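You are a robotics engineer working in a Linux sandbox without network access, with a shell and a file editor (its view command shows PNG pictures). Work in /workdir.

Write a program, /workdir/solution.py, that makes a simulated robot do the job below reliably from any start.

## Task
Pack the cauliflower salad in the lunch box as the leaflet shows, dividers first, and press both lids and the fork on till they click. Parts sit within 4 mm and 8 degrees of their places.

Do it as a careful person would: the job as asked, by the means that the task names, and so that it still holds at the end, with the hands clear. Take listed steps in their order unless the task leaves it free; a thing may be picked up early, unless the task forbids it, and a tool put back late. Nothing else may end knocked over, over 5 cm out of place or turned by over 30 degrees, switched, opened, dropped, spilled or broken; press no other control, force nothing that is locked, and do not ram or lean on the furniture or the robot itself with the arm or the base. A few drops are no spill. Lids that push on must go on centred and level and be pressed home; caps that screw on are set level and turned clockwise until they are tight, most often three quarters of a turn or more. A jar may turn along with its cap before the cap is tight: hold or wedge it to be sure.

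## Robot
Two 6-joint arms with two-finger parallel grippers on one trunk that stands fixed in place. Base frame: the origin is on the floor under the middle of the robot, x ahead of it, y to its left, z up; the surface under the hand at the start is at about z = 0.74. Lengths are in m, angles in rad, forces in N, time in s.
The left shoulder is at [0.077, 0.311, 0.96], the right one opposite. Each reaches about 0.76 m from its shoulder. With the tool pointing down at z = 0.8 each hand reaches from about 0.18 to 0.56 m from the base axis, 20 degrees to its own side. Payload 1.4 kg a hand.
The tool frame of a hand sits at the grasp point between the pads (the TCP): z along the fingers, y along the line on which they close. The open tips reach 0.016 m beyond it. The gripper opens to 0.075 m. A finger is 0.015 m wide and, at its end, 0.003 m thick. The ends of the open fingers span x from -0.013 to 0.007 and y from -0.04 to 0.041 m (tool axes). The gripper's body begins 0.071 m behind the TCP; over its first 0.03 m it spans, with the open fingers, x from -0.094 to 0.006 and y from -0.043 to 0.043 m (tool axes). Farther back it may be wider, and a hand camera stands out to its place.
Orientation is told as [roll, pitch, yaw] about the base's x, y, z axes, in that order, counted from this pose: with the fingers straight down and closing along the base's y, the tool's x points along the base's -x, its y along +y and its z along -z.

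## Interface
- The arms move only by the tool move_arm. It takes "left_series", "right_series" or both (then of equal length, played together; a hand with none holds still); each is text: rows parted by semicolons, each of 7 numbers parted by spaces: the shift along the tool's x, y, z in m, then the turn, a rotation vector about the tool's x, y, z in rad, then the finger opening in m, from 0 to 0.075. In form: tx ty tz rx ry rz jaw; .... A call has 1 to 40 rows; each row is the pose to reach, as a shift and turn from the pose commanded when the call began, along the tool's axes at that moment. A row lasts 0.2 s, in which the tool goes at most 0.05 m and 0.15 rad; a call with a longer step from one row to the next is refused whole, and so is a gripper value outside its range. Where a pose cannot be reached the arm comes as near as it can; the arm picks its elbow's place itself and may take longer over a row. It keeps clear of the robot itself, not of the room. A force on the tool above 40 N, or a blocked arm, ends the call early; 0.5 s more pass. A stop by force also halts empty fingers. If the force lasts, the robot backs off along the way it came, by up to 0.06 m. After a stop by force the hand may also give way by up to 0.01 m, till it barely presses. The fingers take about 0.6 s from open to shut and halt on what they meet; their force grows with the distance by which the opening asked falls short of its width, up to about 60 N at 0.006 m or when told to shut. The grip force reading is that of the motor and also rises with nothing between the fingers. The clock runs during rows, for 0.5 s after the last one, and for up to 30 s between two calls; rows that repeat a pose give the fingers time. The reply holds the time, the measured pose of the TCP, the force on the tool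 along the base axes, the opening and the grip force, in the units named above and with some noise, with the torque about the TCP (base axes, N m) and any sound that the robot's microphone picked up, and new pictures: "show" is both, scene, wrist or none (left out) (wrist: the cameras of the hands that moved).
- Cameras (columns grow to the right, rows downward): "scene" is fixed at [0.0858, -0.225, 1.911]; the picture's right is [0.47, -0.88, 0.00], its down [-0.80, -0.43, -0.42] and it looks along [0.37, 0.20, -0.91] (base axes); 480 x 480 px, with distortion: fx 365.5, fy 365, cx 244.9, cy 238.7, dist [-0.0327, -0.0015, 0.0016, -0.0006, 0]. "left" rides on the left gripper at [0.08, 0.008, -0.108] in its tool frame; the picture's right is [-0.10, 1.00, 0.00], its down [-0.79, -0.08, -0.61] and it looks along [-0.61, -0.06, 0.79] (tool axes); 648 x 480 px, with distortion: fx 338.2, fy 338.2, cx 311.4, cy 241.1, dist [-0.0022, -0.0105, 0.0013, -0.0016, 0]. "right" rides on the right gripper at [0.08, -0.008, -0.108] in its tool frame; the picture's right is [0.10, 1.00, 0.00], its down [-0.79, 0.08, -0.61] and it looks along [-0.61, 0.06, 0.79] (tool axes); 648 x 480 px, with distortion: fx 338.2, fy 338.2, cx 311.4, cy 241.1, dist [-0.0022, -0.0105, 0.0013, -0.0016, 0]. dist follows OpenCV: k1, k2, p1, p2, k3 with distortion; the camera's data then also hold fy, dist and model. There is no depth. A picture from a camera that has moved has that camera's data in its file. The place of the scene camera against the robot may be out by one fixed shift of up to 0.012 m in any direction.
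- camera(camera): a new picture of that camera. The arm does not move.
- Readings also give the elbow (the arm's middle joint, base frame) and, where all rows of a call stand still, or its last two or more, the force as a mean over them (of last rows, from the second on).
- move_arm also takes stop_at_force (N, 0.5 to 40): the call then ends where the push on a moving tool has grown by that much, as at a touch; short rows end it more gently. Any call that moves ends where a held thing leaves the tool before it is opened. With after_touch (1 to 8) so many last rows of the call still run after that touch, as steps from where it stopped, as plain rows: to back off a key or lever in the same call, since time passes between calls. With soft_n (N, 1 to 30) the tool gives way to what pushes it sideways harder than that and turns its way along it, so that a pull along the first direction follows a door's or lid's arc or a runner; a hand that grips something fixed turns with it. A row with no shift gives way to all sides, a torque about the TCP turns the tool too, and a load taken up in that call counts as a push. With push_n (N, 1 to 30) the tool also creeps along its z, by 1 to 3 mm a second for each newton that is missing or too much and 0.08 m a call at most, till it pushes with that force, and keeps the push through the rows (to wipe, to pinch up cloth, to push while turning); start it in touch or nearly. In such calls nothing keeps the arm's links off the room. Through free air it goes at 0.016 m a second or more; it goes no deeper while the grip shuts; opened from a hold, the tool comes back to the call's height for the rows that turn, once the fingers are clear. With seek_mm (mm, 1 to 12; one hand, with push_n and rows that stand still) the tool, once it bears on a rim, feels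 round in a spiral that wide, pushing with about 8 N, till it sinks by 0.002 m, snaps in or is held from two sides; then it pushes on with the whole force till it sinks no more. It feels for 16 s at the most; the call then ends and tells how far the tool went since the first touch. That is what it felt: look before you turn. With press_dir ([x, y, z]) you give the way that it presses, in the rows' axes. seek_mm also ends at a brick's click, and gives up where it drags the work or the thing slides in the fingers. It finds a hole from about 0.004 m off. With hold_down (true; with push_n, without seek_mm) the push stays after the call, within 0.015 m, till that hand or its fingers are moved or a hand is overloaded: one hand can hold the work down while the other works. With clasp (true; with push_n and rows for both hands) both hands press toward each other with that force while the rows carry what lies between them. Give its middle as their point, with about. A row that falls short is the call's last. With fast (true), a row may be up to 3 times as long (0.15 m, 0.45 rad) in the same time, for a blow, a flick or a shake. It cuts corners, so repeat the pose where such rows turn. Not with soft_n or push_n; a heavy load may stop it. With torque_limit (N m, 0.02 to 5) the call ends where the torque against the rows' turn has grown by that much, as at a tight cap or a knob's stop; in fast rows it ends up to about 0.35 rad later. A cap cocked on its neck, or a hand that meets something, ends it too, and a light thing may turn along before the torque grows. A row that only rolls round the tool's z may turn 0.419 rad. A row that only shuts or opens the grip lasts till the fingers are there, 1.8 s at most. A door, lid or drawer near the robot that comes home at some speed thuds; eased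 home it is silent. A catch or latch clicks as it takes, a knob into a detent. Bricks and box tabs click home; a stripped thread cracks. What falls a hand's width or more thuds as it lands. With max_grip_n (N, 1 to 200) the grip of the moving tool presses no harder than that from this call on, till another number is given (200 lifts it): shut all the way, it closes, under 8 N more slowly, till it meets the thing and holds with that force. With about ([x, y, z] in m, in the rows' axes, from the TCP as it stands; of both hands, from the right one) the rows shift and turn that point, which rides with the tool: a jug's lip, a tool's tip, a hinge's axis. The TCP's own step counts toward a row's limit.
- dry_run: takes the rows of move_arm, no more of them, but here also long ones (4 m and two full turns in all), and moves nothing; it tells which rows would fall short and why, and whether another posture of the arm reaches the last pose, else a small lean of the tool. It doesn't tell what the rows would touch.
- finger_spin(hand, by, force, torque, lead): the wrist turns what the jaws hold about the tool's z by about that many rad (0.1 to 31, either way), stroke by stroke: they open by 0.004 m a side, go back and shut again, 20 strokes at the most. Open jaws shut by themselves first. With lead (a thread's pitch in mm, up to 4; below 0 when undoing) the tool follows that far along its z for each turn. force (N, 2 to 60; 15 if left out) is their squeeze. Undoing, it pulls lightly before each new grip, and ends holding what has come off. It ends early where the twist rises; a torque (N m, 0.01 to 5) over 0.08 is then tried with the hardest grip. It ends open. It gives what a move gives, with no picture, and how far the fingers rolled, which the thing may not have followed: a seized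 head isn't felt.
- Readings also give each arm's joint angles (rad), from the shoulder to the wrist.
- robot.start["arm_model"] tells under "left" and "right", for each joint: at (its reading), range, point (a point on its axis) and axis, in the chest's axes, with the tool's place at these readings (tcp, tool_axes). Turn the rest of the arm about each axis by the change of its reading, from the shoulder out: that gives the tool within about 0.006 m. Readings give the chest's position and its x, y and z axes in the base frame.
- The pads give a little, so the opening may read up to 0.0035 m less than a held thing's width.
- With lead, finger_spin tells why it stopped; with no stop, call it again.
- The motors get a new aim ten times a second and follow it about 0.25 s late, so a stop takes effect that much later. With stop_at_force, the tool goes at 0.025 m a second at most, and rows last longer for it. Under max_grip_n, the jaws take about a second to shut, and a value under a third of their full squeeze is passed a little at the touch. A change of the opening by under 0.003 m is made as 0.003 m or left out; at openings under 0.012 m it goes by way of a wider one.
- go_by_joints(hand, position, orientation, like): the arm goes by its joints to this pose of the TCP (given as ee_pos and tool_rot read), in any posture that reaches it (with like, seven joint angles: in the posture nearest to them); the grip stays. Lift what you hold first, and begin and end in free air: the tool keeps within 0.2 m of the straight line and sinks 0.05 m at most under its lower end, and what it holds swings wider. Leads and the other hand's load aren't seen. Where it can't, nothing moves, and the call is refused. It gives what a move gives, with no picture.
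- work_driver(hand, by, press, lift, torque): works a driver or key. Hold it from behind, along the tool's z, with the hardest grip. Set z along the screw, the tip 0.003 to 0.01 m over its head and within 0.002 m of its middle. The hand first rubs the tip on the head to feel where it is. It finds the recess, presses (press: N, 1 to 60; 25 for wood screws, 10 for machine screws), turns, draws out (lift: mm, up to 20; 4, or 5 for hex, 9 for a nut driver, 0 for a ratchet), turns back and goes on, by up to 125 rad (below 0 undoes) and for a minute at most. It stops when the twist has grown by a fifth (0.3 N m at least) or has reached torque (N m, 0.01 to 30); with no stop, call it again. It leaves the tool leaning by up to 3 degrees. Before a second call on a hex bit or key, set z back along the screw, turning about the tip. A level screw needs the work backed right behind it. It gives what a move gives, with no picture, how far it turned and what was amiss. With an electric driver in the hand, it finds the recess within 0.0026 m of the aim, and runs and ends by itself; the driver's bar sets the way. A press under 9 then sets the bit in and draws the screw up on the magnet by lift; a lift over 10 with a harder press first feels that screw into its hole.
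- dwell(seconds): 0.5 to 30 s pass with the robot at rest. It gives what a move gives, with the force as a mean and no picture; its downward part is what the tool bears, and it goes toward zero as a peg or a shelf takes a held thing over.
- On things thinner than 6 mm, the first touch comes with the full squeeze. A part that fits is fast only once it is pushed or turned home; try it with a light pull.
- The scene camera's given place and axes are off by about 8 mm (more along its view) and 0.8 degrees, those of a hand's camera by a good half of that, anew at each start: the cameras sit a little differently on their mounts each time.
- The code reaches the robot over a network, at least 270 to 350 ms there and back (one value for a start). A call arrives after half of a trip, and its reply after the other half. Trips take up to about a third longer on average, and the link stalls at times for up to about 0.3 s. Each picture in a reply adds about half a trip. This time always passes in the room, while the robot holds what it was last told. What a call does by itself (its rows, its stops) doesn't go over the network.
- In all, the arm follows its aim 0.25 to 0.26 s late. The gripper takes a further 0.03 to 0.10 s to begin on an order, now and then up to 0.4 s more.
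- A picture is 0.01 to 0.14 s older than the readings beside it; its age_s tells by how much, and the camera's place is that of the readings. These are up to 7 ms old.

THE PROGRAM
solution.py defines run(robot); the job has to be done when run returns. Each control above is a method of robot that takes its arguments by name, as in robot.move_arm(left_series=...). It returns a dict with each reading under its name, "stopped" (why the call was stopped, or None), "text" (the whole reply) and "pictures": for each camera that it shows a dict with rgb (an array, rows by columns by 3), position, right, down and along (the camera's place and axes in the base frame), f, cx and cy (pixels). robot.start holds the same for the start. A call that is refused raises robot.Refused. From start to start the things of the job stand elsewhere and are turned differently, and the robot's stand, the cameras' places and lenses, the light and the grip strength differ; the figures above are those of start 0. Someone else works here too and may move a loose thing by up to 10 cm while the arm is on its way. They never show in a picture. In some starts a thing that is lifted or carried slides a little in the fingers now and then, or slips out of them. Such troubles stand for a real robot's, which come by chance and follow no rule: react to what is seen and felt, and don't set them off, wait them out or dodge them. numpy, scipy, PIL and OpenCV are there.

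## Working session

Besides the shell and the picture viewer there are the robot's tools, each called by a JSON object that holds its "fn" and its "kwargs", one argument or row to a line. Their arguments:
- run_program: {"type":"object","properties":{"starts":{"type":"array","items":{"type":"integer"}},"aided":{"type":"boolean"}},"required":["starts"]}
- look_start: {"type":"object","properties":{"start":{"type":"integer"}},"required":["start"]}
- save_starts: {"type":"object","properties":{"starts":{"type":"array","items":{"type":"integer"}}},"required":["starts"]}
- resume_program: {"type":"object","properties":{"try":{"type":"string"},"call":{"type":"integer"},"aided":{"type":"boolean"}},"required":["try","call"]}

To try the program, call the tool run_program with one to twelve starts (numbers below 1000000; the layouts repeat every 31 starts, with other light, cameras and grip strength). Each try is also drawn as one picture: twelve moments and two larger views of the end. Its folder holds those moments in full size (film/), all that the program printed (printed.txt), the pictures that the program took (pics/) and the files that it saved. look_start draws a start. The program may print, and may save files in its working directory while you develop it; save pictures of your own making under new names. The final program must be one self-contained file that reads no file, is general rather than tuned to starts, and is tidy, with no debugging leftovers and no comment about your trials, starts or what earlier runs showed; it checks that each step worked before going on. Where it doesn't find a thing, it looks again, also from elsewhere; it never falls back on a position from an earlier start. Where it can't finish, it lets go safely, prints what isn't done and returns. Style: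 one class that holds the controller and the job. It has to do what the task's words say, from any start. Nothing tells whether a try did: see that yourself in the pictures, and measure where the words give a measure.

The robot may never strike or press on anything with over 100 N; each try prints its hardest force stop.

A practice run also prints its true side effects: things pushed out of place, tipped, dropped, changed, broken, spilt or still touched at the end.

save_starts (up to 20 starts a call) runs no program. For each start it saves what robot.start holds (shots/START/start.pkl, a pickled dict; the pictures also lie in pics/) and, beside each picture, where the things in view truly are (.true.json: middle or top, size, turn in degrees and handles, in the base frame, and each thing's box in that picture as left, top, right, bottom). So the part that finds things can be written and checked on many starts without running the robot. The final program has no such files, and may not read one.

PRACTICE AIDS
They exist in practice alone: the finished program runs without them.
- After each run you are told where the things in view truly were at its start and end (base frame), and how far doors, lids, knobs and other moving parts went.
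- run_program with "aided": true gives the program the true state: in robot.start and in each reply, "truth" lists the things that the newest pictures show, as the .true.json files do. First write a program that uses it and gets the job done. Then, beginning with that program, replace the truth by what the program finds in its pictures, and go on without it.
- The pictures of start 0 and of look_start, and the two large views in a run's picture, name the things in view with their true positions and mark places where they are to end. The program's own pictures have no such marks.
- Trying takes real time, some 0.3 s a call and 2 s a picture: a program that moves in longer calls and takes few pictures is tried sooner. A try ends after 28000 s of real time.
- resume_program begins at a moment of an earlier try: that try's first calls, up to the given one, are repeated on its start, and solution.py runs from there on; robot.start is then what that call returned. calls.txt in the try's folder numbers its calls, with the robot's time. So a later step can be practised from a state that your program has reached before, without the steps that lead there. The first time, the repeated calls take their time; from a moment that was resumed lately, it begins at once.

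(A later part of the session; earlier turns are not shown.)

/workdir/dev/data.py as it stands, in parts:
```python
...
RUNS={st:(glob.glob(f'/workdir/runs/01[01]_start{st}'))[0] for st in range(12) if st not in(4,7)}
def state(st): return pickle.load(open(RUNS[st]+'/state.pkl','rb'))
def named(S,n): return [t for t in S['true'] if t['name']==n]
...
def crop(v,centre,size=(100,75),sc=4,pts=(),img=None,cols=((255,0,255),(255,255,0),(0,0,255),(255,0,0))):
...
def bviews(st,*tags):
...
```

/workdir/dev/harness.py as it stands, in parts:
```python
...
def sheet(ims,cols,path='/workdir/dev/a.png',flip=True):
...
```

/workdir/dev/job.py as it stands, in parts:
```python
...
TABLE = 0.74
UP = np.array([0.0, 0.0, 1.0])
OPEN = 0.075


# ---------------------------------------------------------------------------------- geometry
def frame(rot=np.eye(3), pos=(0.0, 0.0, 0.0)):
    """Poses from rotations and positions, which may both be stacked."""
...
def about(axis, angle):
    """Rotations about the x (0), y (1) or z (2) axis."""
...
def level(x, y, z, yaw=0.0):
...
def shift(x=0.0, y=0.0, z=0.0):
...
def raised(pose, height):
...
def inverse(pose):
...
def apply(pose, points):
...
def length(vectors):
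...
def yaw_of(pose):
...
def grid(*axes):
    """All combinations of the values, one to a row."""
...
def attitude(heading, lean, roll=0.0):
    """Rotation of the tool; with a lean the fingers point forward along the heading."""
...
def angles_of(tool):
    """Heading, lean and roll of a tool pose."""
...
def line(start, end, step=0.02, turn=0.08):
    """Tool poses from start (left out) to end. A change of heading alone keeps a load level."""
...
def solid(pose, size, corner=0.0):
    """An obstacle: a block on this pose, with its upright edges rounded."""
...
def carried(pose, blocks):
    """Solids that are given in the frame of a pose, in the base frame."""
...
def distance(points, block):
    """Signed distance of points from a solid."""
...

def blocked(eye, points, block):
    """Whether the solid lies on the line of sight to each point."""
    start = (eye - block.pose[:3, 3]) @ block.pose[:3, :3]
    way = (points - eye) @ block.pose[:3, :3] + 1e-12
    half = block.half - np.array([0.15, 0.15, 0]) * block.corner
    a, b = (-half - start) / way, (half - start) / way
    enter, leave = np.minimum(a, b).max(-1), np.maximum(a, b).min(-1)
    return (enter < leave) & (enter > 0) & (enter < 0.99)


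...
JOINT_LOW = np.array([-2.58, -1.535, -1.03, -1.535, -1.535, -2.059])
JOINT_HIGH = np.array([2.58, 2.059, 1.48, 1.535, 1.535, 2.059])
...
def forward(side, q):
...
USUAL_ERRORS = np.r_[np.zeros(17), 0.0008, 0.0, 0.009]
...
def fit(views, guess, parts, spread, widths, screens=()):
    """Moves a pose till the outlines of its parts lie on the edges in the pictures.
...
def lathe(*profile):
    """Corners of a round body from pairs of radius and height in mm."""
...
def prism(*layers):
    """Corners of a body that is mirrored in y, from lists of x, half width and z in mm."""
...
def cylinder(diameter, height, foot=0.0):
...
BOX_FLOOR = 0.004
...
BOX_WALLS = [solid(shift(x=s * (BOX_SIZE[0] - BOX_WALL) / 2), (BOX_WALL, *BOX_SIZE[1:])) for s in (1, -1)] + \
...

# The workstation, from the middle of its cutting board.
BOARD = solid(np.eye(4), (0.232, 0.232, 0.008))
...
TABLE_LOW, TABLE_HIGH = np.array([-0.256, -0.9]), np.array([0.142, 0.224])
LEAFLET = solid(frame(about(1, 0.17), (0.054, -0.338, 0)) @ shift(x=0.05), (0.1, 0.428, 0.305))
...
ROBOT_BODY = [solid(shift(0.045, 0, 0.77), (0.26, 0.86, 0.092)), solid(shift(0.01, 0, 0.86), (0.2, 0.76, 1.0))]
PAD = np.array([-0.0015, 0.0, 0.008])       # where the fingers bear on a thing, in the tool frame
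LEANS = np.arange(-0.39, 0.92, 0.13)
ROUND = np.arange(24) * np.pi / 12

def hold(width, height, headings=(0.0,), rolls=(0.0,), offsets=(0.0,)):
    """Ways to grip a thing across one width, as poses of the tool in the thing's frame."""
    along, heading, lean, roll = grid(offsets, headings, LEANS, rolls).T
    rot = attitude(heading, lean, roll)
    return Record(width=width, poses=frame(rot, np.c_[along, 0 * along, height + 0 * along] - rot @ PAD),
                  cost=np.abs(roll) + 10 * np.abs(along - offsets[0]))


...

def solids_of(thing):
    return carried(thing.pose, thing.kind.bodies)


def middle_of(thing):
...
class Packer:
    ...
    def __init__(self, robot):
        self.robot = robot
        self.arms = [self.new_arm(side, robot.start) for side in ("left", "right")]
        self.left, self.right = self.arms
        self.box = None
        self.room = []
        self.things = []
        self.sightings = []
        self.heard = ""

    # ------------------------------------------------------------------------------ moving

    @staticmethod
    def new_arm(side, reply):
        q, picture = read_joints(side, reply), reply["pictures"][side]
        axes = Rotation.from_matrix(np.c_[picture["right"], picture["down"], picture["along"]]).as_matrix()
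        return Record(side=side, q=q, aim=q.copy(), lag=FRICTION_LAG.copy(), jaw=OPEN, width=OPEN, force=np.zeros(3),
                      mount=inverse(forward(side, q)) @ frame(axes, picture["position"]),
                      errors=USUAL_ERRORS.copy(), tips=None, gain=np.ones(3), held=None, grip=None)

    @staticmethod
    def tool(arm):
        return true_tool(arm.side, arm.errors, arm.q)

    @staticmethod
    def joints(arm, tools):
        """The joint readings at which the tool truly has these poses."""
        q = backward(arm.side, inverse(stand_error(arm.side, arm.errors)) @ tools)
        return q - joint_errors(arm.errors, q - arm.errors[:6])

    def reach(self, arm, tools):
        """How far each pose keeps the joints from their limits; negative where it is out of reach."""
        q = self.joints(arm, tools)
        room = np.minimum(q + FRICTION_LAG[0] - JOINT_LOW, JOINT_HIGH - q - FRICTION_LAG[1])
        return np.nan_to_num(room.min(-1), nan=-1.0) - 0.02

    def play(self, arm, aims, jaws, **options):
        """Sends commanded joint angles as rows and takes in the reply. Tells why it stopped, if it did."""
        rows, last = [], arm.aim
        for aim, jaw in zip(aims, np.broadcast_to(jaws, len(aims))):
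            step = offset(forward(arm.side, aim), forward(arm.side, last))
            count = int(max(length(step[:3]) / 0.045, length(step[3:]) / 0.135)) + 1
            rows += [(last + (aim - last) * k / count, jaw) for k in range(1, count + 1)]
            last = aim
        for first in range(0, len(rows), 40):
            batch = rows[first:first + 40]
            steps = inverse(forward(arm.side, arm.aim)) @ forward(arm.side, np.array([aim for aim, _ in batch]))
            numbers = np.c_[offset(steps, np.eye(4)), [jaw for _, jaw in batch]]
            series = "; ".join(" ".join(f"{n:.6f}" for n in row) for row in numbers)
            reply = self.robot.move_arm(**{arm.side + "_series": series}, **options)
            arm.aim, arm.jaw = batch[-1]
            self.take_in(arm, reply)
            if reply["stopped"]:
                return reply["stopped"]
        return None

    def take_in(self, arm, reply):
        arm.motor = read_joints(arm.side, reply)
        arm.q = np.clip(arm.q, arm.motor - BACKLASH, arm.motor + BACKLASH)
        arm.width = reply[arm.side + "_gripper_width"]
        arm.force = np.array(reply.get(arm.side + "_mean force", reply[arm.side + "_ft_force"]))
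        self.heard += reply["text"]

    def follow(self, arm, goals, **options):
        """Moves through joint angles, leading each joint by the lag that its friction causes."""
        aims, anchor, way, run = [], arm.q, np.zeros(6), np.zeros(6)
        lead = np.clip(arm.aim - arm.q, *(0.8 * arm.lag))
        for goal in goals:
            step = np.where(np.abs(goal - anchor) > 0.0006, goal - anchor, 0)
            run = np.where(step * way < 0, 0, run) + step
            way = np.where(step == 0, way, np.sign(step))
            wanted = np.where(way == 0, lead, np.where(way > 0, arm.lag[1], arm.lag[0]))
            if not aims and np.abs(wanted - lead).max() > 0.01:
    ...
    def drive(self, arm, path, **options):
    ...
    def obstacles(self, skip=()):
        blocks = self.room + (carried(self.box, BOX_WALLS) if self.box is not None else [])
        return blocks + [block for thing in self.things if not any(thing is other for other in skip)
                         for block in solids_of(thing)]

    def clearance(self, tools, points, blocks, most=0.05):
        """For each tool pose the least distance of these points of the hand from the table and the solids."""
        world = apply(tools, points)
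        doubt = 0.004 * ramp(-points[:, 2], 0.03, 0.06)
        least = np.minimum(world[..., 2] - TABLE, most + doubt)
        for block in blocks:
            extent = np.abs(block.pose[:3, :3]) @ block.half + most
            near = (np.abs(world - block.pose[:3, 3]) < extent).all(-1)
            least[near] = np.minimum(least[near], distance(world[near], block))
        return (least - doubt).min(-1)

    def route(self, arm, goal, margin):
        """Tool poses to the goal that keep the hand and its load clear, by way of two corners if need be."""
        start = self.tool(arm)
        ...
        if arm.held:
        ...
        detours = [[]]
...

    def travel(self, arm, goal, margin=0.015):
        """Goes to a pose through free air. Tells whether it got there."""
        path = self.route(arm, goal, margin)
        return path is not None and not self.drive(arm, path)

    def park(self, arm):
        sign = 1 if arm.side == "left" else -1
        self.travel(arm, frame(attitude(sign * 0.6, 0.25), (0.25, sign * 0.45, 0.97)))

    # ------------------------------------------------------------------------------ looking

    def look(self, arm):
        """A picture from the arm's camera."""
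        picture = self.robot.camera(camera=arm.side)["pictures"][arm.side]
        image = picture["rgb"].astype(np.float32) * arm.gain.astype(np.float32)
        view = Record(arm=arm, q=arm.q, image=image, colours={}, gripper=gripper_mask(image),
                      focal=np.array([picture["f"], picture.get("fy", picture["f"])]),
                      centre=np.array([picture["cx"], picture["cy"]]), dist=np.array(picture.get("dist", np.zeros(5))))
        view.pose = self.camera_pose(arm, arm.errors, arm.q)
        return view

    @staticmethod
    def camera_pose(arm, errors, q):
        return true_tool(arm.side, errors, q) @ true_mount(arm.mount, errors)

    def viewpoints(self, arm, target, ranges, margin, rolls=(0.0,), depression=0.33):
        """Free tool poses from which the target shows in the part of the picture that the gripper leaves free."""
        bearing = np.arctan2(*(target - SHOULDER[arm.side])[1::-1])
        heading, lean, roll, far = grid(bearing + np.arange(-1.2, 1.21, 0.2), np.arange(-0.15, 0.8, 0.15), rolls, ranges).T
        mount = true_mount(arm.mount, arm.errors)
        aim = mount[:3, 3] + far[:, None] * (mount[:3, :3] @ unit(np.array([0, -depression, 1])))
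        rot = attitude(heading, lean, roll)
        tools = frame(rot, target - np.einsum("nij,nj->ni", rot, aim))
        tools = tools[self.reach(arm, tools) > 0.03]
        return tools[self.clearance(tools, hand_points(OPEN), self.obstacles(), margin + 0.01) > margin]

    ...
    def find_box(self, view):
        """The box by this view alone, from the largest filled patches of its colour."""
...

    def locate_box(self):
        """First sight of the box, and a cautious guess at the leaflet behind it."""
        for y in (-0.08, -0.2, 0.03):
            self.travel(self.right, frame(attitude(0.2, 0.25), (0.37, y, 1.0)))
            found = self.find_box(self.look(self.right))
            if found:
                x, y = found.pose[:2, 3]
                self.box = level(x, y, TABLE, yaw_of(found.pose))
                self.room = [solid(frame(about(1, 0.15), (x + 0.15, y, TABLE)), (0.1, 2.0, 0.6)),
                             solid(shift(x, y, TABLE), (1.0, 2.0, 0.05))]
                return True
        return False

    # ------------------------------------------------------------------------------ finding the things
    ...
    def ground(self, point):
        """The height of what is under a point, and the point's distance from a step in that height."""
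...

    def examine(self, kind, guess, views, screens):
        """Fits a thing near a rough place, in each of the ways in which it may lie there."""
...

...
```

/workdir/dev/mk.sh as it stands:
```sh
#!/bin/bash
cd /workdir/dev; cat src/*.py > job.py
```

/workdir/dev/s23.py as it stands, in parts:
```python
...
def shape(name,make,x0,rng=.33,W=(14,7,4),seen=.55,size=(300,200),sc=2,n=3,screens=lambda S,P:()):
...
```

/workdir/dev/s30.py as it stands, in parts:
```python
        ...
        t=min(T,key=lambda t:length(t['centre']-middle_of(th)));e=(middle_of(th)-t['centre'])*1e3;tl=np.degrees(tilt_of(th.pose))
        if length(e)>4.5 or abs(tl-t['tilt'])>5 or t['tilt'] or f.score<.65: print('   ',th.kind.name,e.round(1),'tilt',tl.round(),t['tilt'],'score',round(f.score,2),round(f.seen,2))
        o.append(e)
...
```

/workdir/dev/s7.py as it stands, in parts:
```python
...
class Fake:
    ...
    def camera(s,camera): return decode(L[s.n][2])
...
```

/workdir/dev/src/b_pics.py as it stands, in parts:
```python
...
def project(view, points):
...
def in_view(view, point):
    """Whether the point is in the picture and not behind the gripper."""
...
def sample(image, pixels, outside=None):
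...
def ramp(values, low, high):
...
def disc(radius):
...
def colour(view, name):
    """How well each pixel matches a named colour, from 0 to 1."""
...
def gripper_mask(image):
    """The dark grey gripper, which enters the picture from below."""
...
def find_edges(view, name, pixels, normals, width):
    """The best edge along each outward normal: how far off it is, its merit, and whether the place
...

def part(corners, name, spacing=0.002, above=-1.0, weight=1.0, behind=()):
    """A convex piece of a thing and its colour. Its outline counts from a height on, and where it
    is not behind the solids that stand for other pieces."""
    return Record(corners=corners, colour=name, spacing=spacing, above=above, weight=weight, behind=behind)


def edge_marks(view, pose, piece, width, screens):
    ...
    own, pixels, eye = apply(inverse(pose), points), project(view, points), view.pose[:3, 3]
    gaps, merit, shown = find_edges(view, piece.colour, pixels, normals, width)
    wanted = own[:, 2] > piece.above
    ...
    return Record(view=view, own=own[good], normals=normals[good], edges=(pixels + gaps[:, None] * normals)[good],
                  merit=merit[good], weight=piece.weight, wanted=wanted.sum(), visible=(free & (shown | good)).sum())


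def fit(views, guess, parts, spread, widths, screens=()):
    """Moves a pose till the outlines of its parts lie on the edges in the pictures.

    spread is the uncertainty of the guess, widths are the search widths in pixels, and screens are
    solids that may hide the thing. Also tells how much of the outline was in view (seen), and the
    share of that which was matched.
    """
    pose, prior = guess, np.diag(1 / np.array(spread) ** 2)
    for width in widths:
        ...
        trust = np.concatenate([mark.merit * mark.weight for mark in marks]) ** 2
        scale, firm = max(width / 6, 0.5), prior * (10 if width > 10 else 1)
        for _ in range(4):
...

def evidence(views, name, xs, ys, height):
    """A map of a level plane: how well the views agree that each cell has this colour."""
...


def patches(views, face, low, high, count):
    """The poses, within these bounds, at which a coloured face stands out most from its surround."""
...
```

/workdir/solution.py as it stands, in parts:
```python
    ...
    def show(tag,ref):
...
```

View /workdir/dev/a.png

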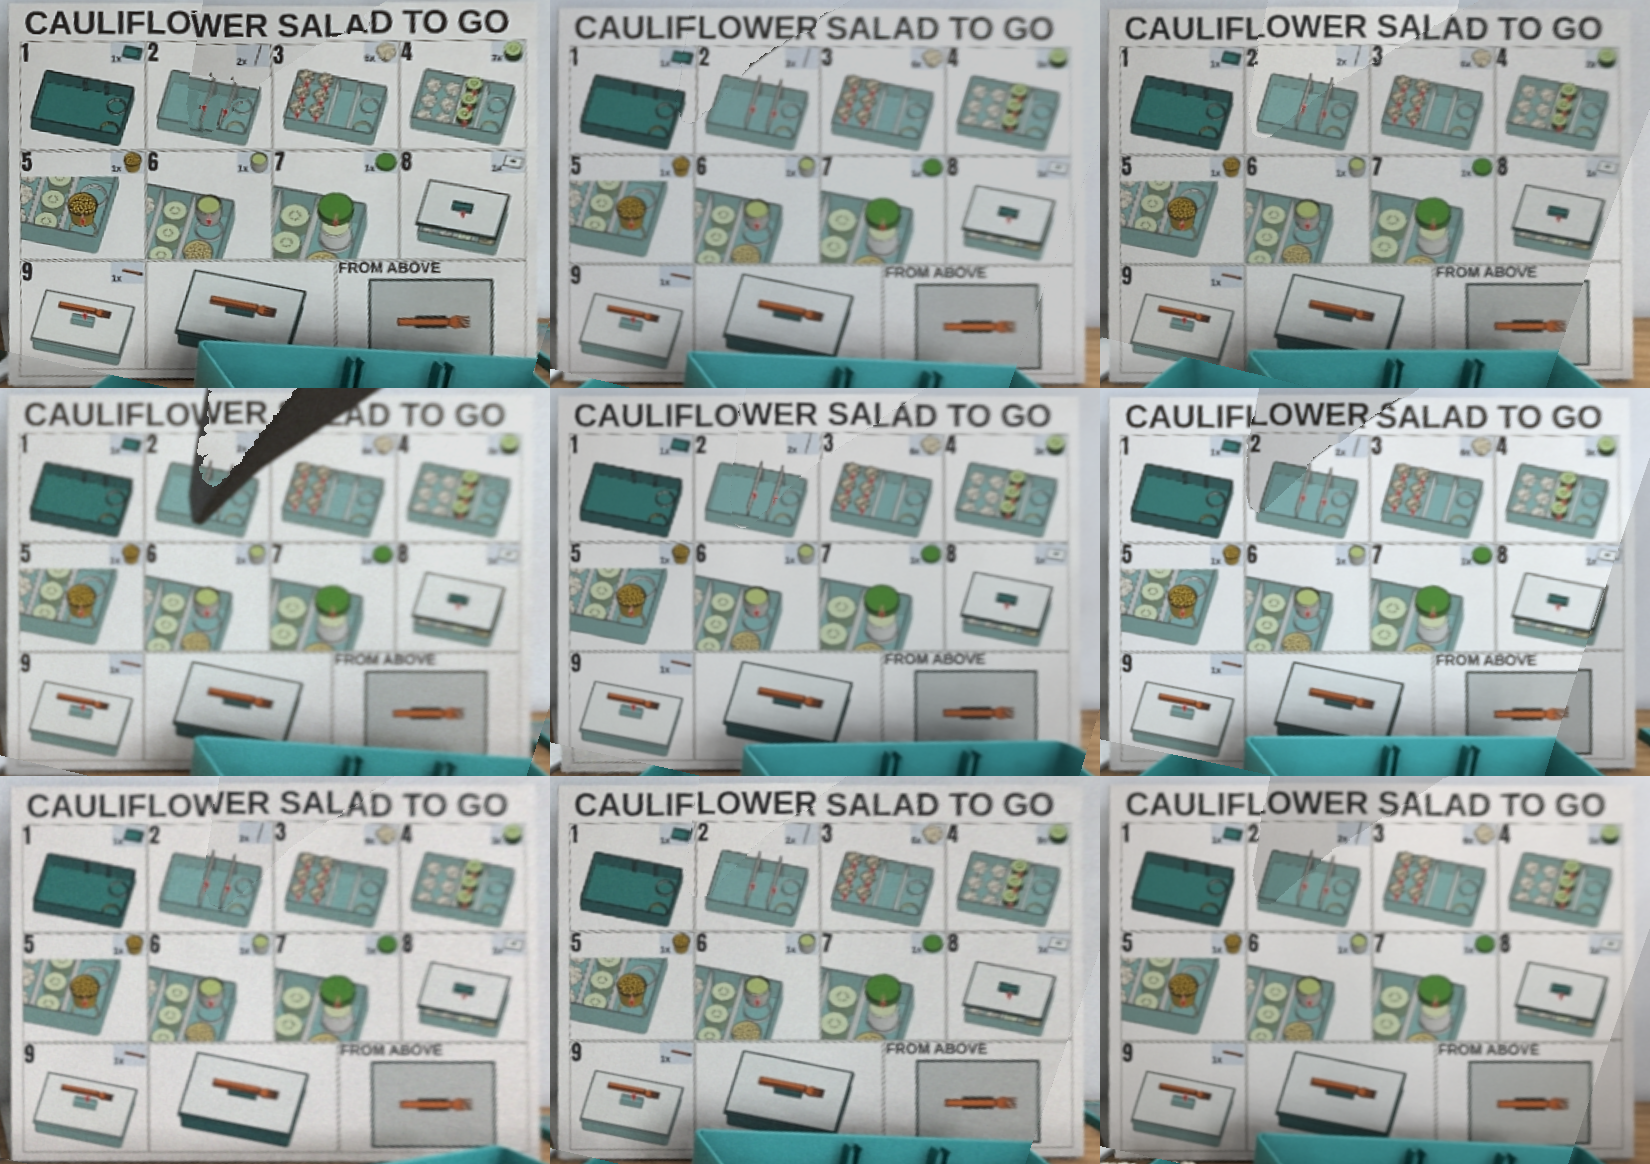

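```bash
cd /workdir && cat > dev/s33.py <<'E'
from data import *
ims=[]
for st in (9,3,6):
    S,V=bviews(st,'near')
    for nm,sz,sc in(('lunch box lid',(160,120),3),('divider',(480,360),1),('picnic fork',(480,360),1)):
        W=[v for v in V if v.tag=='near '+nm]
        if not W: ims.append(np.zeros((360,480,3),np.uint8));continue
        t=named(S,nm)[0];ims.append(crop(W[0],np.array(t['centre'])+(0,0,.005),sz,sc))
sheet(ims,3)
E
OMP_NUM_THREADS=1 python dev/s33.py; grep -h '!' runs/01*/printed.txt | cut -c1-400 | sort | uniq | head -12; python - <<'E'
import sys;sys.path.insert(0,'/workdir/dev')
from data import *
for st in RUNS:
    S=state(st);print(st,[(t['name'][-5:],t['centre'][:2],t['yaw']) for t in S['true'] if t['name'] in('lunch box','divider','picnic fork','lunch box lid')])
print({t['name'] for st in RUNS for t in state(st)['true']})
E
```

```text
   ! 34 move_arm None ["right hand out of reach, approached as far as the arm can: row 23 (row 23: the arm would meet the robot's body; short by 0.003 m and 0.035 rad)", "right joints allow a turn about the tool's z of: [0.0, -1.047]"]
   ! 34 move_arm None ["right hand out of reach, approached as far as the arm can: row 7 (row 7: the arm would meet the robot's body; short by 0.006 m and 0.035 rad)", "right joints allow a turn about the tool's z of: [1.92, 0.0]"]
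   ! 37 move_arm None ['left hand out of reach, approached as far as the arm can: row 17 (row 17: the arm would meet the other arm; short by 0.008 m and 0.087 rad)', "left joints allow a turn about the tool's z of: [0.0, -0.524]"]
   ! 43 move_arm None ['left hand out of reach, approached as far as the arm can: row 28 (row 28: joint 4 at its end (1 is at the shoulder); short by 0.005 m and 0.052 rad)', "left joints allow a turn about the tool's z of: [0.698, 0.0]"]
   ! 45 move_arm None ['left hand out of reach, approached as far as the arm can: row 1 (row 1: joint 4 at its end (1 is at the shoulder); short by 0.008 m and 0.035 rad)', "left joints allow a turn about the tool's z of: [0.698, 0.0]"]
   ! 47 move_arm None ['left hand out of reach, approached as far as the arm can: row 1 (row 1: joint 4 at its end (1 is at the shoulder); short by 0.037 m and 0.14 rad)', "left joints allow a turn about the tool's z of: [0.698, 0.0]"]
   ! 50 move_arm None ['left hand out of reach, approached as far as the arm can: row 8 (row 8: joint 6 at its end (1 is at the shoulder); short by 0.005 m and 0.122 rad)', "left joints allow a turn about the tool's z of: [0.0, -0.524]"]
   ! 51 move_arm None ['left hand out of reach, approached as far as the arm can: row 6 (row 6: joint 4 at its end (1 is at the shoulder); short by 0.003 m and 0.035 rad)', "left joints allow a turn about the tool's z of: [0.349, 0.0]"]
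   ! 53 move_arm None ['left hand out of reach, approached as far as the arm can: row 4 (row 4: joint 6 at its end (1 is at the shoulder); short by 0.001 m and 0.122 rad)', "left joints allow a turn about the tool's z of: [0.0, -0.698]"]
   ! 54 move_arm None ['left hand out of reach, approached as far as the arm can: row 5 (row 5: joint 4 at its end (1 is at the shoulder); short by 0.006 m and 0.035 rad)', "left joints allow a turn about the tool's z of: [0.0, 0.0]"]
   ! 56 move_arm None ['left hand out of reach, approached as far as the arm can: row 2 (row 2: joint 6 at its end (1 is at the shoulder); short by 0.003 m and 0.052 rad)', "left joints allow a turn about the tool's z of: [0.0, -0.349]"]
   ! 58 move_arm None ['left hand out of reach, approached as far as the arm can: row 1 (row 1: joint 6 at its end (1 is at the shoulder); short by 0.011 m and 0.122 rad)', "left joints allow a turn about the tool's z of: [0.0, -0.349]"]
0 [('h box', [0.498, -0.164], -95.0), ('vider', [0.393, -0.415], -89.0), ('vider', [0.437, -0.414], -89.0), ('x lid', [0.584, -0.487], -90.0)]
1 [('h box', [0.491, 0.037], -94.0), ('vider', [0.343, -0.198], -93.0), ('vider', [0.387, -0.2], -93.0), ('x lid', [0.552, -0.372], -89.0), (' fork', [0.333, 0.021], -90.0)]
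2 [('h box', [0.503, 0.022], -90.0), ('vider', [0.366, -0.209], -99.0), ('vider', [0.41, -0.216], -99.0), ('x lid', [0.574, -0.437], -103.0), (' fork', [0.351, 0.01], -78.0)]
3 [('h box', [0.439, -0.107], -96.0), ('vider', [0.311, -0.358], -91.0), ('vider', [0.355, -0.358], -91.0), ('x lid', [0.523, -0.444], -92.0), (' fork', [0.311, -0.097], -90.0)]
5 [('h box', [0.445, -0.113], -89.0), ('vider', [0.304, -0.336], -80.0), ('vider', [0.347, -0.328], -80.0), ('x lid', [0.51, -0.488], 80.0)]
6 [('h box', [0.503, -0.028], -90.0), ('vider', [0.369, -0.288], -106.0), ('vider', [0.412, -0.3], -106.0), ('x lid', [0.554, -0.4], -94.0)]
8 [('h box', [0.456, -0.045], -78.0), ('vider', [0.333, -0.282], -90.0), ('vider', [0.377, -0.282], -90.0), ('x lid', [0.565, -0.4], -97.0)]
9 [('h box', [0.444, -0.075], -92.0), ('vider', [0.322, -0.309], -87.0), ('vider', [0.366, -0.307], -87.0), ('x lid', [0.498, -0.461], -89.0)]
10 [('h box', [0.49, -0.019], -93.0), ('vider', [0.354, -0.301], -67.0), ('vider', [0.395, -0.284], -67.0), ('x lid', [0.587, -0.412], -92.0)]
11 [('h box', [0.386, 0.027], -94.0), ('vider', [0.248, -0.19], -103.0), ('vider', [0.291, -0.2], -103.0), ('x lid', [0.448, -0.364], -91.0)]
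{'lunch box lid', 'dressing pot', 'picnic fork', 'raw floret', 'sweet corn cup', 'lunch box', 'cucumber chunk', 'divider', 'dressing pot lid'}
```

View /workdir/dev/a.png

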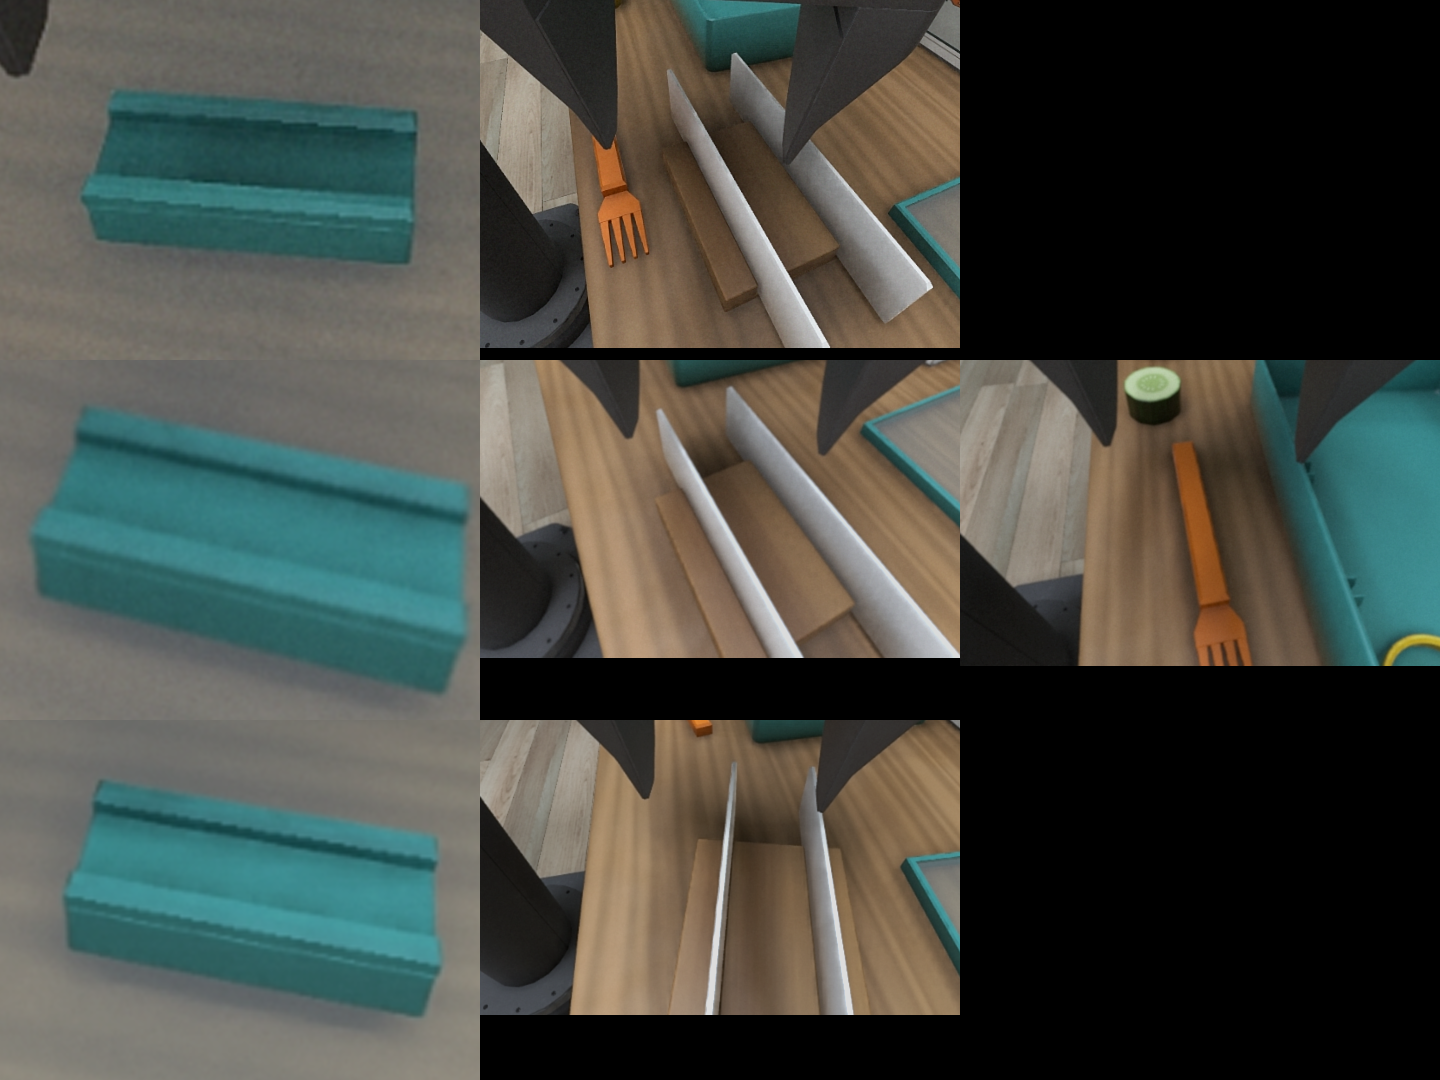

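```bash
cd /workdir/dev && python - <<'E'
import re
def sub(path,old,new,count=1):
    s=open(path).read();assert s.count(old)>=1,(path,old);open(path,'w').write(s.replace(old,new,count))
A,B,C,D,F=['src/'+n+'.py' for n in('a_base','b_pics','c_things','d_ctrl','e_find')]
sub(A,"OPEN = 0.075\n","OPEN = 0.075\nHOVER = 0.07        # from this far above a grip the hand takes its last look\n")
sub(A,'''def blocked(eye''','''def nearest(points, blocks, most):
    """The distance of points from the nearest of the solids, as far as it is less than most."""
    least = np.full(points.shape[:-1], float(most))
    low, high = points.reshape(-1, 3).min(0, initial=9), points.reshape(-1, 3).max(0, initial=-9)
    for block in blocks:
        middle, extent = block.pose[:3, 3], np.abs(block.pose[:3, :3]) @ block.half + most
        if (middle + extent > low).all() and (middle - extent < high).all():
            near = np.abs(points[..., 2] - middle[2]) < extent[2]
            near &= np.abs(points[..., 1] - middle[1]) < extent[1]
            near &= np.abs(points[..., 0] - middle[0]) < extent[0]
            least[near] = np.minimum(least[near], distance(points[near], block))
    return least


def blocked(eye''')
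# pictures
sub(B,'''def part(corners, name, spacing=0.002, above=-1.0, weight=1.0, behind=()):
    """A convex piece of a thing and its colour. Its outline counts from a height on, and where it
    is not behind the solids that stand for other pieces."""
    return Record(corners=corners, colour=name, spacing=spacing, above=above, weight=weight, behind=behind)''',
'''def part(corners, name, spacing=0.002, above=-1.0, weight=1.0, behind=(), rough=0.0):
    """A convex piece of a thing, its colour and how rough its outline is. That counts from a height
    on, and where it is not behind the solids that stand for other pieces."""
    return Record(corners=corners, colour=name, spacing=spacing, above=above, weight=weight, behind=behind, rough=rough)''')
sub(B,'''    gaps, merit, shown = find_edges(view, piece.colour, pixels, normals, width)''',
'''    scale = max(width / 6, 0.5, piece.rough * view.focal[0] / length(pose[:3, 3] - eye))
    gaps, merit, shown = find_edges(view, piece.colour, pixels, normals, max(width, int(3 * scale)))''')
sub(B,'''merit=merit[good], weight=piece.weight, wanted=wanted.sum(), visible=(free & (shown | good)).sum())''',
'''merit=merit[good], weight=piece.weight, scale=np.full(good.sum(), scale),
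                  wanted=wanted.sum(), visible=(free & (shown | good)).sum())''')
sub(B,'''def fit(views, guess, parts, spread, widths, screens=()):''','''def fit(views, guess, parts, spread, widths, screens=(), axes=np.eye(3)):''')
sub(B,'''    spread is the uncertainty of the guess, widths are the search widths in pixels, and screens are
    solids that may hide the thing. Also tells how much of the outline was in view (seen), and the
    share of that which was matched.
    """
    pose, prior = guess, np.diag(1 / np.array(spread) ** 2)''','''    spread is the uncertainty of the guess along and about the axes, widths are the search widths in
    pixels, and screens are solids that may hide the thing. Also tells how much of the outline was
    in view (seen), and the share of that which was matched.
    """
    root = np.kron(np.eye(2), axes) / spread
    pose, prior = guess, root @ root.T''')
sub(B,'''scale, firm = max(width / 6, 0.5), prior''','''scale, firm = np.concatenate([mark.scale for mark in marks]), prior''')
sub(B,'''def evidence(views''','''def filling(views, points, name, screens):
    """How well the places that these points take up in the pictures match a colour."""
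    total, count = 0.0, 1e-6
    for view in views:
        free = np.ones(len(points), bool)
        for block in screens:
            free &= ~blocked(view.pose[:3, 3], points, block)
        pixels = project(view, points)
        free &= sample(view.gripper, pixels, outside=1.0).ravel() < 0.5
        total, count = total + sample(colour(view, name), pixels).ravel()[free].sum(), count + free.sum()
    return total / count


def evidence(views''')
# things
s=open(C).read()
i,j=s.index('def hold('),s.index('def solids_of')
s=s[:i]+'''def holds(height, headings=(0.0,), rolls=(0.0,), offsets=(0.0,)):
    """Ways to grip a thing, as poses of the tool in the thing's frame, and their cost."""
    along, heading, lean, roll = grid(offsets, headings, LEANS, rolls).T
    rot = attitude(heading, lean, roll)
    return Record(poses=frame(rot, np.c_[along, 0 * along, height + 0 * along] - rot @ PAD),
                  cost=np.abs(roll) + 20 * np.abs(along - offsets[0]))


def slack(radius, tilts, drops):
    """Poses from which a flat-bottomed thing comes down on its place when it is let go, and their cost."""
    tilt, drop = grid(tilts, drops).T
    edge = frame(pos=np.c_[0 * tilt, -radius * np.sign(tilt), 0 * tilt])
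    return Record(poses=frame(pos=np.outer(drop, UP)) @ edge @ frame(about(0, tilt)) @ inverse(edge),
                  cost=4 * np.abs(tilt) + 90 * drop)


NO_SLACK = slack(0, [0], [0])


def kind(name, parts, bodies, places, **more):
    """What the program knows of one kind of thing.

    places: x, y, z and yaw in the box's frame. face: its first sign in the pictures. inside: points
    and the colour that they show. width, squeeze, holds: how it is gripped. turns: the yaws at which
    it looks the same. tipped: tilt and height of its middle when it has fallen over. entry: how far
    above its place it has to be lined up. press: the opening and the point at which it is pressed.
    """
    outer = np.vstack([piece.corners for piece in parts])
    edges = outer[::3] if len(outer) > 60 else np.vstack([np.linspace(a, b, 6) for a in outer[::2] for b in outer[1::3]])
    usual = dict(turns=ROUND, slack=NO_SLACK, tipped=None, entry=0.012, press=None)
    return Record(name=name, parts=parts, bodies=bodies, places=[level(*place) for place in places], edges=edges,
                  height=outer[:, 2].max(), **{**usual, **more})


FORK_HANDLE, FORK_HEAD = solid(shift(x=-0.019), (0.103, 0.014, 0.012)), solid(shift(x=0.052), (0.037, 0.022, 0.003))
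RACK = solid(shift(z=-0.005), (0.09, 0.05, 0.018))

DIVIDER = kind(
    "divider",
    [part(prism(([-77.5, 77.5], 1.5, [4, 43.5]), ([-73.5, 73.5], 1.5, [0])), "white", 0.004, above=0.016, weight=0.4)],
    [solid(np.eye(4), (0.155, 0.003, 0.044))], [(0, y, BOX_FLOOR) for y in (0.0115, -0.046)],
    face=face("white", 0.042, 0.14, 0.004), inside=[(prism((range(-70, 71, 10), 0, [25, 35])), "white")],
    width=0.003, squeeze=25, holds=holds(0.032, offsets=(0, -0.02, -0.04)), turns=(0, np.pi), entry=0.05)
FLORET = kind(
    "floret",
    [part(lathe((14.5, 11), (17.8, 15), (20, 20), (18.7, 25), (11, 30.5), (3, 33.3)), "cream", weight=0.15, rough=0.001)],
    [cylinder(0.04, 0.03)], [(x, y, BOX_FLOOR) for x in (0.051, -0.051, 0) for y in (0.08925, 0.03925)],
    face=face("cream", 0.024, 0.028), inside=[(lathe((6, 28), (13, 25)), "cream")],
    width=0.04, squeeze=5, holds=holds(0.022, rolls=(0, -0.1, 0.1, -0.2, 0.2, -0.45, 0.45)),
    slack=slack(0.01, [0], [0, 0.005]), tipped=(1.13, 0.0195))
CUCUMBER = kind(
    "cucumber chunk",
    [part(lathe((20.3, 24)), "pale green", weight=0.25), part(lathe((20.3, 0.5), (20.3, 24)), "cucumber", 0.004, weight=0.15)],
    [cylinder(0.041, 0.024)], [(x, -0.0172, BOX_FLOOR) for x in (0.051, -0.051, 0)],
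    face=face("cucumber", 0.024, 0.028), inside=[(lathe((14, 24)), "pale green"), (lathe((20.5, 14)), "dark green")],
    width=0.041, squeeze=6, holds=holds(0.022),
    slack=slack(0.02, [0, -0.1, 0.1, -0.19, 0.19], [0, 0.006, 0.012, 0.018]), tipped=(np.pi / 2, 0.0205))
CORN_CUP = kind(
    "corn cup",
    [part(lathe((19.4, 0.5), (26.6, 37), (26.1, 38)), "yellow", weight=0.25)],
    [cylinder(0.053, 0.038)], [(-0.0391, -0.0811, BOX_FLOOR)],
    face=face("yellow", 0.034, 0.04), inside=[(lathe((8, 34), (18, 34)), "yellow")],
    width=0.053, squeeze=6, holds=holds(0.037))
POT = kind(
    "dressing pot",
    [part(lathe((20, 0.5), (22.4, 20), (22.4, 36.5)), "pot", above=0.012, weight=0.25)],
    [cylinder(0.045, 0.037)], [(0.0386, -0.0811, BOX_FLOOR)],
    face=face("pale green", 0.035, 0.028), inside=[(lathe((12, 35)), "pale green"), (lathe((22, 25)), "pot")],
    width=0.045, squeeze=6, holds=holds(0.033))
POT_LID = kind(
    "dressing pot lid",
    [part(lathe((25.8, 0.3), (25.8, 11), (24.8, 12)), "green", weight=0.3)],
    [cylinder(0.052, 0.012)], [(0.0386, -0.0811, 0.032)],
    face=face("green", 0.012, 0.04), inside=[(lathe((8, 12), (20, 12)), "green")],
    width=0.052, squeeze=8, holds=holds(0.0135), entry=0.014, press=(0.0, (0, 0, 0.012)))
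BOX_LID = kind(
    "lunch box lid",
    [part(prism(([-85, 85], 122, [0.3, 11.5])), "teal", 0.005, weight=0.5),
     part(prism(([-12.5, 12.5], 30, [13, 26.5]), ([-11, 11], 30, [29])), "teal", weight=0.3)],
    [solid(np.eye(4), (0.17, 0.244, 0.012)), solid(shift(z=0.012), (0.025, 0.06, 0.017))], [(0, 0, 0.041)],
    face=face("teal", 0.022, 0.05, 0.018), inside=[(grid([-0.008, 0, 0.008], [-0.02, 0, 0.02], [0.025]), "teal")],
    width=0.06, squeeze=30, holds=holds(0.026), turns=(0, np.pi), entry=0.014, press=(OPEN, (0, 0, 0.012)))
FORK = kind(
    "fork",
    [part(prism(([-70.5, 33], 7, [0, 10]), ([-68.5, 31], 5, [12])), "orange", weight=0.3, behind=[FORK_HEAD]),
     part(prism(([33], 7, [0, 2.5]), ([42], 11.5, [0, 2.5]), ([70.5], 10, [0, 2.5])), "orange", weight=0.3, behind=[FORK_HANDLE])],
    [FORK_HANDLE, FORK_HEAD], [(0, -0.006, 0.056, -np.pi / 2)],
    face=face("orange", 0.006, 0.13, 0.01), inside=[(prism((range(-65, 30, 6), 2, [8])), "orange")],
    width=0.014, squeeze=20, holds=holds(0.0135, headings=(0, np.pi), offsets=(-0.055,)), turns=(0,),
    entry=0.02, press=(0.0, (-0.006, 0, 0.012)))

STEPS = (DIVIDER, FLORET, CUCUMBER, CORN_CUP, POT, POT_LID, BOX_LID, FORK)


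'''+s[j:]
s=s.replace('''# The workstation''','''BOX_RIBS = [solid(shift(x, y), (0.006, 0.009, 0.044)) for x in (0.075, -0.075) for y in (0.0115, -0.046)]

# The workstation''').replace("]\n\nBOX_RIBS","]\nBOX_RIBS")
open(C,'w').write(s)
# controller
sub(D,'''errors=USUAL_ERRORS.copy(), tips=None, gain=np.ones(3), held=None, grip=None)''','''errors=USUAL_ERRORS.copy(), tips=None, greys=[], parked=False, held=None, grip=None)''')
sub(D,'''            if reply["stopped"]:
                return reply["stopped"]
        return None
''','''            if reply["stopped"] or "out of reach" in reply["text"]:
                self.hold_still(arm)
                return reply["stopped"] or "out of reach"
        return None

    def hold_still(self, arm):
        """After a call that fell short, makes the arm's present pose the commanded one."""
        arm.aim = np.clip(arm.motor, JOINT_LOW + 0.01, JOINT_HIGH - 0.01)
        pose = forward(arm.side, arm.aim)
        heading, lean, roll = angles_of(pose).tolist()
        self.robot.go_by_joints(hand=arm.side, position=pose[:3, 3].tolist(), orientation=[roll, -lean, heading])
        self.take_in(arm, self.robot.dwell(seconds=0.5))
''')
sub(D,'''carried(self.box, BOX_WALLS) if self.box is not None''','''carried(self.box, BOX_WALLS + BOX_RIBS) if self.box is not None''')
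s=open(D).read()
i,j=s.index('    def clearance('),s.index('    def route(')
s=s[:i]+'''    @staticmethod
    def clearance(tools, points, blocks, most=0.05):
        """For each tool pose the least distance of these points of the hand from the table and the solids."""
        world = apply(tools, points)
        doubt = 0.004 * ramp(-points[:, 2], 0.03, 0.06)
        least = np.minimum(world[..., 2] - TABLE, nearest(world, blocks, most + 0.004))
        return np.minimum((least - doubt).min(-1), most)

'''+s[j:]
i,j=s.index('    def travel('),s.index('    @staticmethod\n    def camera_pose')
s=s[:i]+'''    def travel(self, arm, goal, margin=0.015):
        """Goes to a pose through free air, with the other arm out of the way. Tells whether it got there."""
        self.park(self.left if arm is self.right else self.right)
        path, arm.parked = self.route(arm, goal, margin), False
        return path is not None and not self.drive(arm, path)

    def park(self, arm):
        sign = 1 if arm is self.left else -1
        for _ in range(2):
            if not arm.parked:
                path = self.route(arm, frame(attitude(sign * 0.5, 0.25), (0.31, sign * 0.46, 0.98)), 0.03)
                arm.parked = path is not None and not self.drive(arm, path)

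    def rise(self, arm, height=HOVER):
        start = self.tool(arm)
        path = line(start, raised(start, height), step=0.008)
        path = path[np.logical_and.accumulate(self.reach(arm, path) > -0.02)]
        return len(path) > 0 and not self.drive(arm, path)

    # ------------------------------------------------------------------------------ looking

    def look(self, arm):
        """A picture from the arm's camera, with its colours balanced on the gripper's grey."""
        picture = self.robot.camera(camera=arm.side)["pictures"][arm.side]
        image = picture["rgb"].astype(np.float32)
        gripper = gripper_mask(image)
        if not arm.held:
            arm.greys.append(image[cv2.erode(gripper, disc(6)) > 0].mean(0))
        gain = 45 / np.mean(arm.greys[:20], 0)
        return Record(arm=arm, q=arm.q, pose=self.camera_pose(arm, arm.errors, arm.q), gripper=gripper,
                      image=np.minimum(image * gain, 255 * gain.min()), colours={},
                      focal=np.array([picture["f"], picture.get("fy", picture["f"])]),
                      centre=np.array([picture["cx"], picture["cy"]]), dist=np.array(picture.get("dist", np.zeros(5))))

'''+s[j:]
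i=s.index('    def locate_box(')
s=s[:i]+'''    def locate_box(self):
        """First sight of the box, and a cautious guess at the leaflet behind it."""
        for y, lean in grid((-0.06, 0.06, -0.2), (0.3, 0.5, 0.12)):
            self.travel(self.right, frame(attitude(0.2, lean), (0.37, y, 1.0)))
            found = self.find_box(self.look(self.right))
            if found:
                x, y = found.pose[:2, 3]
                self.box = level(x, y, TABLE, yaw_of(found.pose))
                self.room = ROBOT_BODY + [solid(frame(about(1, 0.15), (x + 0.15, y, TABLE)), (0.1, 2.0, 0.6)),
                                          solid(shift(x, y, TABLE), (1.0, 2.0, 0.05))]
                return
        raise RuntimeError("the lunch box was not found")
'''
s=s.replace("        self.room = []\n","        self.board = None\n        self.room = ROBOT_BODY\n")
open(D,'w').write(s)
s=open(F).read()
i=s.index('    def examine(')
s=s[:i]+'''    @staticmethod
    def match(kind, guess, views, spread, widths, screens, axes=np.eye(3)):
        """Fits a thing to the views and scores the fit by its outline and by the colours within it."""
        found = fit(views, guess, kind.parts, spread, widths, screens, axes)
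        fills = [filling(views, apply(found.pose, points), name, screens) for points, name in kind.inside]
        found.fills = fills
        found.score = found.share * ramp(found.seen, 0.1, 0.3) * np.prod(ramp(np.array(fills), 0.1, 0.35))
        return found

    def examine(self, kind, guess, views, screens):
        """Fits a thing near a rough place, in each of the ways in which it may lie there."""
        views = [view for view in views if in_view(view, guess[:3, 3] + kind.height * UP)]
        views = sorted(views, key=lambda view: length(view.pose[:3, 3] - guess[:3, 3]))[:4]
        floor, step = self.ground(guess[:3, 3])
        upright = level(*guess[:2, 3], floor + (0.005 if kind is DIVIDER else 0), yaw_of(guess))
        spin = 1e-3 if len(kind.turns) > 2 else 0.1
        turns = {FORK.name: (0, np.pi), BOX_LID.name: (np.pi / 2,)}.get(kind.name, (0,))
        tries = [(upright @ level(0, 0, 0, turn), 0.002, 0.003, 1.0) for turn in turns]
        if len(kind.turns) > 2 and step < 0.03:
            tries.append((upright, 0.006, 0.3, 0.94))
        if kind.tipped:
            tilt, middle = kind.tipped
            tries += [(raised(upright, middle) @ frame(about(2, turn) @ about(1, tilt)) @ shift(z=-0.6 * kind.height),
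                       0.003, 0.15, 0.9) for turn in ROUND[::3]]
        finds = []
        for pose, rise, tilt, credit in tries:
            spread = [0.01, 0.01, rise, tilt, tilt, max(spin, tilt * (tilt > 0.1))]
            finds.append(self.match(kind, pose, views, spread, (16, 10, 7, 6), screens))
            finds[-1].score *= credit
            if finds[-1].score > 0.88 or len(finds) == len(turns) + 1 and max(found.score for found in finds) < 0.1:
                break
        self.last_finds = finds
        return max(finds, key=lambda found: found.score)

    def detect(self, views):
        """Replaces the loose things by those that the views show."""
        self.things = [thing for thing in self.things if thing.place is not None]
        low, high = self.board[:2, 3] + TABLE_LOW, self.board[:2, 3] + TABLE_HIGH
        screens, finds = self.obstacles(), []
        for kind in STEPS:
            for guess in patches(views, kind.face, low, high, self.missing(kind) and len(kind.places) + 5):
                if distance(guess[:3, 3] + 0.02 * UP, carried(self.board, [LEAFLET])[0]) > 0.01:
                    finds.append((self.examine(kind, guess, views, screens), kind))
        self.all_finds = finds
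        for found, kind in sorted(finds, key=lambda find: -find[0].score):
            thing = Record(kind=kind, pose=found.pose, place=None, fast=False, tries=0)
            apart = all(length(middle_of(thing) - middle_of(other)) > 0.025 for other in self.things)
            if found.score > 0.45 and apart and self.missing(kind):
                self.things.append(thing)

    def missing(self, kind):
        return len(kind.places) - sum(thing.kind is kind for thing in self.things)
'''
open(F,'w').write(s)
E
./mk.sh; cd ..; sed -i "s/round(f.seen,2))/round(f.seen,2),np.round(f.fills,2))/" dev/s30.py; (OMP_NUM_THREADS=1 python dev/s30.py 0 1 2 3 5 > /tmp/a &  OMP_NUM_THREADS=1 python dev/s30.py 6 8 9 10 11 >/tmp/b; wait); cat /tmp/a /tmp/b
```

```text
0 9 True [0.054  0.3699] -0.1 t 10.5 missing []
    cucumber chunk [-3.7 -2.7  1.6] tilt 0.0 0 score 0.96 1.0 [1.   0.37]
    floret [ 1.6 -0.7 -0.1] tilt 0.0 0 score 0.64 0.89 [1.]
    floret [3.4 0.5 2.2] tilt 64.0 0 score 0.61 0.91 [0.99]
    cucumber chunk [ 1.5 -2.2  0.7] tilt 22.0 22 score 0.58 1.0 [0.52 0.62]
    corn cup [ 1.7 -1.7  1.5] tilt 0.0 0 score 0.54 0.87 [0.97]
    mean [ 0.5 -1.6  0.7] rejected [('divider', 0.39), ('divider', 0.36), ('floret', 0.4), ('cucumber chunk', 0.61), ('cucumber chunk', 0.47), ('dressing pot', 0.37), ('dressing pot', 0.44)]
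1 9 True [0.0573 0.321 ] 0.1 t 10.6 missing [('cucumber chunk', 1)]
    floret [ 0.8  2.2 -1. ] tilt 0.0 0 score 0.57 0.89 [0.63]
    floret [-0.4  3.5 -0.2] tilt 68.0 0 score 0.55 0.92 [0.6]
    mean [ 1.2  0.6 -0.3] rejected [('divider', 0.47), ('floret', 0.43), ('floret', 0.37), ('floret', 0.55)]
2 9 True [0.0476 0.3356] -0.2 t 10.5 missing [('cucumber chunk', 1)]
    cucumber chunk [10.8  2.4 -6.4] tilt 0.0 0 score 0.95 0.7 [0.98 0.37]
    floret [-1.1  2.4 -2.9] tilt 2.0 63 score 0.74 1.0 [1.]
    mean [ 1.5  1.5 -0.8] rejected [('cucumber chunk', 0.36), ('cucumber chunk', 0.85), ('cucumber chunk', 0.8)]
3 9 True [0.0612 0.3653] -0.2 t 10.0 missing []
    dressing pot lid [ 3.4  1.4 -3.4] tilt 0.0 0 score 0.99 0.84 [1.]
    lunch box lid [ 0.2 -5.4 -0.9] tilt 0.0 0 score 0.81 0.81 [1.]
    floret [ 1.5  0.5 -1.1] tilt 0.0 0 score 0.6 0.97 [0.66]
    floret [ 2.7  1.5 -0.6] tilt 0.0 0 score 0.59 0.83 [0.93]
    floret [ 0.8  1.2 -0.9] tilt 0.0 0 score 0.55 1.0 [0.86]
    floret [ 5.1  1.9 -1.4] tilt 69.0 0 score 0.51 0.93 [0.67]
    mean [ 1.6  0.1 -0.7] rejected [('divider', 0.4), ('divider', 0.38), ('floret', 0.66), ('cucumber chunk', 0.47), ('dressing pot', 0.36), ('fork', 0.4)]
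5 9 True [0.0556 0.3703] -0.2 t 9.3 missing []
    lunch box lid [-0.5 -4.9  0. ] tilt 0.0 0 score 0.91 0.67 [1.]
    mean [ 0.8 -0.5 -0.1] rejected [('divider', 0.53), ('dressing pot', 0.43), ('fork', 0.45)]
6 9 True [0.0464 0.3367] -0.0 t 9.3 missing [('cucumber chunk', 1)]
    cucumber chunk [ 2.5 -0.7 -3. ] tilt 10.0 9 score 0.89 0.61 [0.99 0.55]
    floret [ 1.1  0.5 -0.7] tilt 0.0 0 score 0.62 0.99 [0.75]
    mean [ 0.4 -0.7 -0.5] rejected [('divider', 0.74), ('cucumber chunk', 0.84), ('dressing pot', 0.44), ('fork', 0.36)]
8 9 True [0.0935 0.3539] 0.2 t 8.2 missing [('cucumber chunk', 1)]
    mean [ 0.5 -0.3 -0.6] rejected [('divider', 0.52), ('dressing pot', 0.43), ('fork', 0.37)]
9 9 True [0.0551 0.3323] -0.0 t 8.9 missing []
    cucumber chunk [ 0.3 -1.2 -2.2] tilt 0.0 0 score 0.59 0.95 [1.   0.31]
    cucumber chunk [-4.9  2.2 -0.2] tilt 0.0 0 score 0.47 0.55 [1.   0.27]
    mean [ 0.  -0.9 -0.3] rejected [('divider', 0.49), ('floret', 0.41), ('fork', 0.4)]
10 9 True [0.0591 0.3263] 0.1 t 10.3 missing []
    floret [0.4 1.2 1.2] tilt 67.0 66 score 0.59 1.0 [1.]
    mean [ 1.  -0.  -0.4] rejected [('divider', 0.72), ('floret', 0.36), ('floret', 0.35), ('cucumber chunk', 0.79), ('dressing pot', 0.68), ('fork', 0.4)]
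11 9 True [0.065 0.332] -0.1 t 9.8 missing []
    mean [ 1.4  0.8 -0.7] rejected [('floret', 0.37), ('cucumber chunk', 0.54), ('cucumber chunk', 0.63), ('dressing pot', 0.36), ('fork', 0.4)]
```

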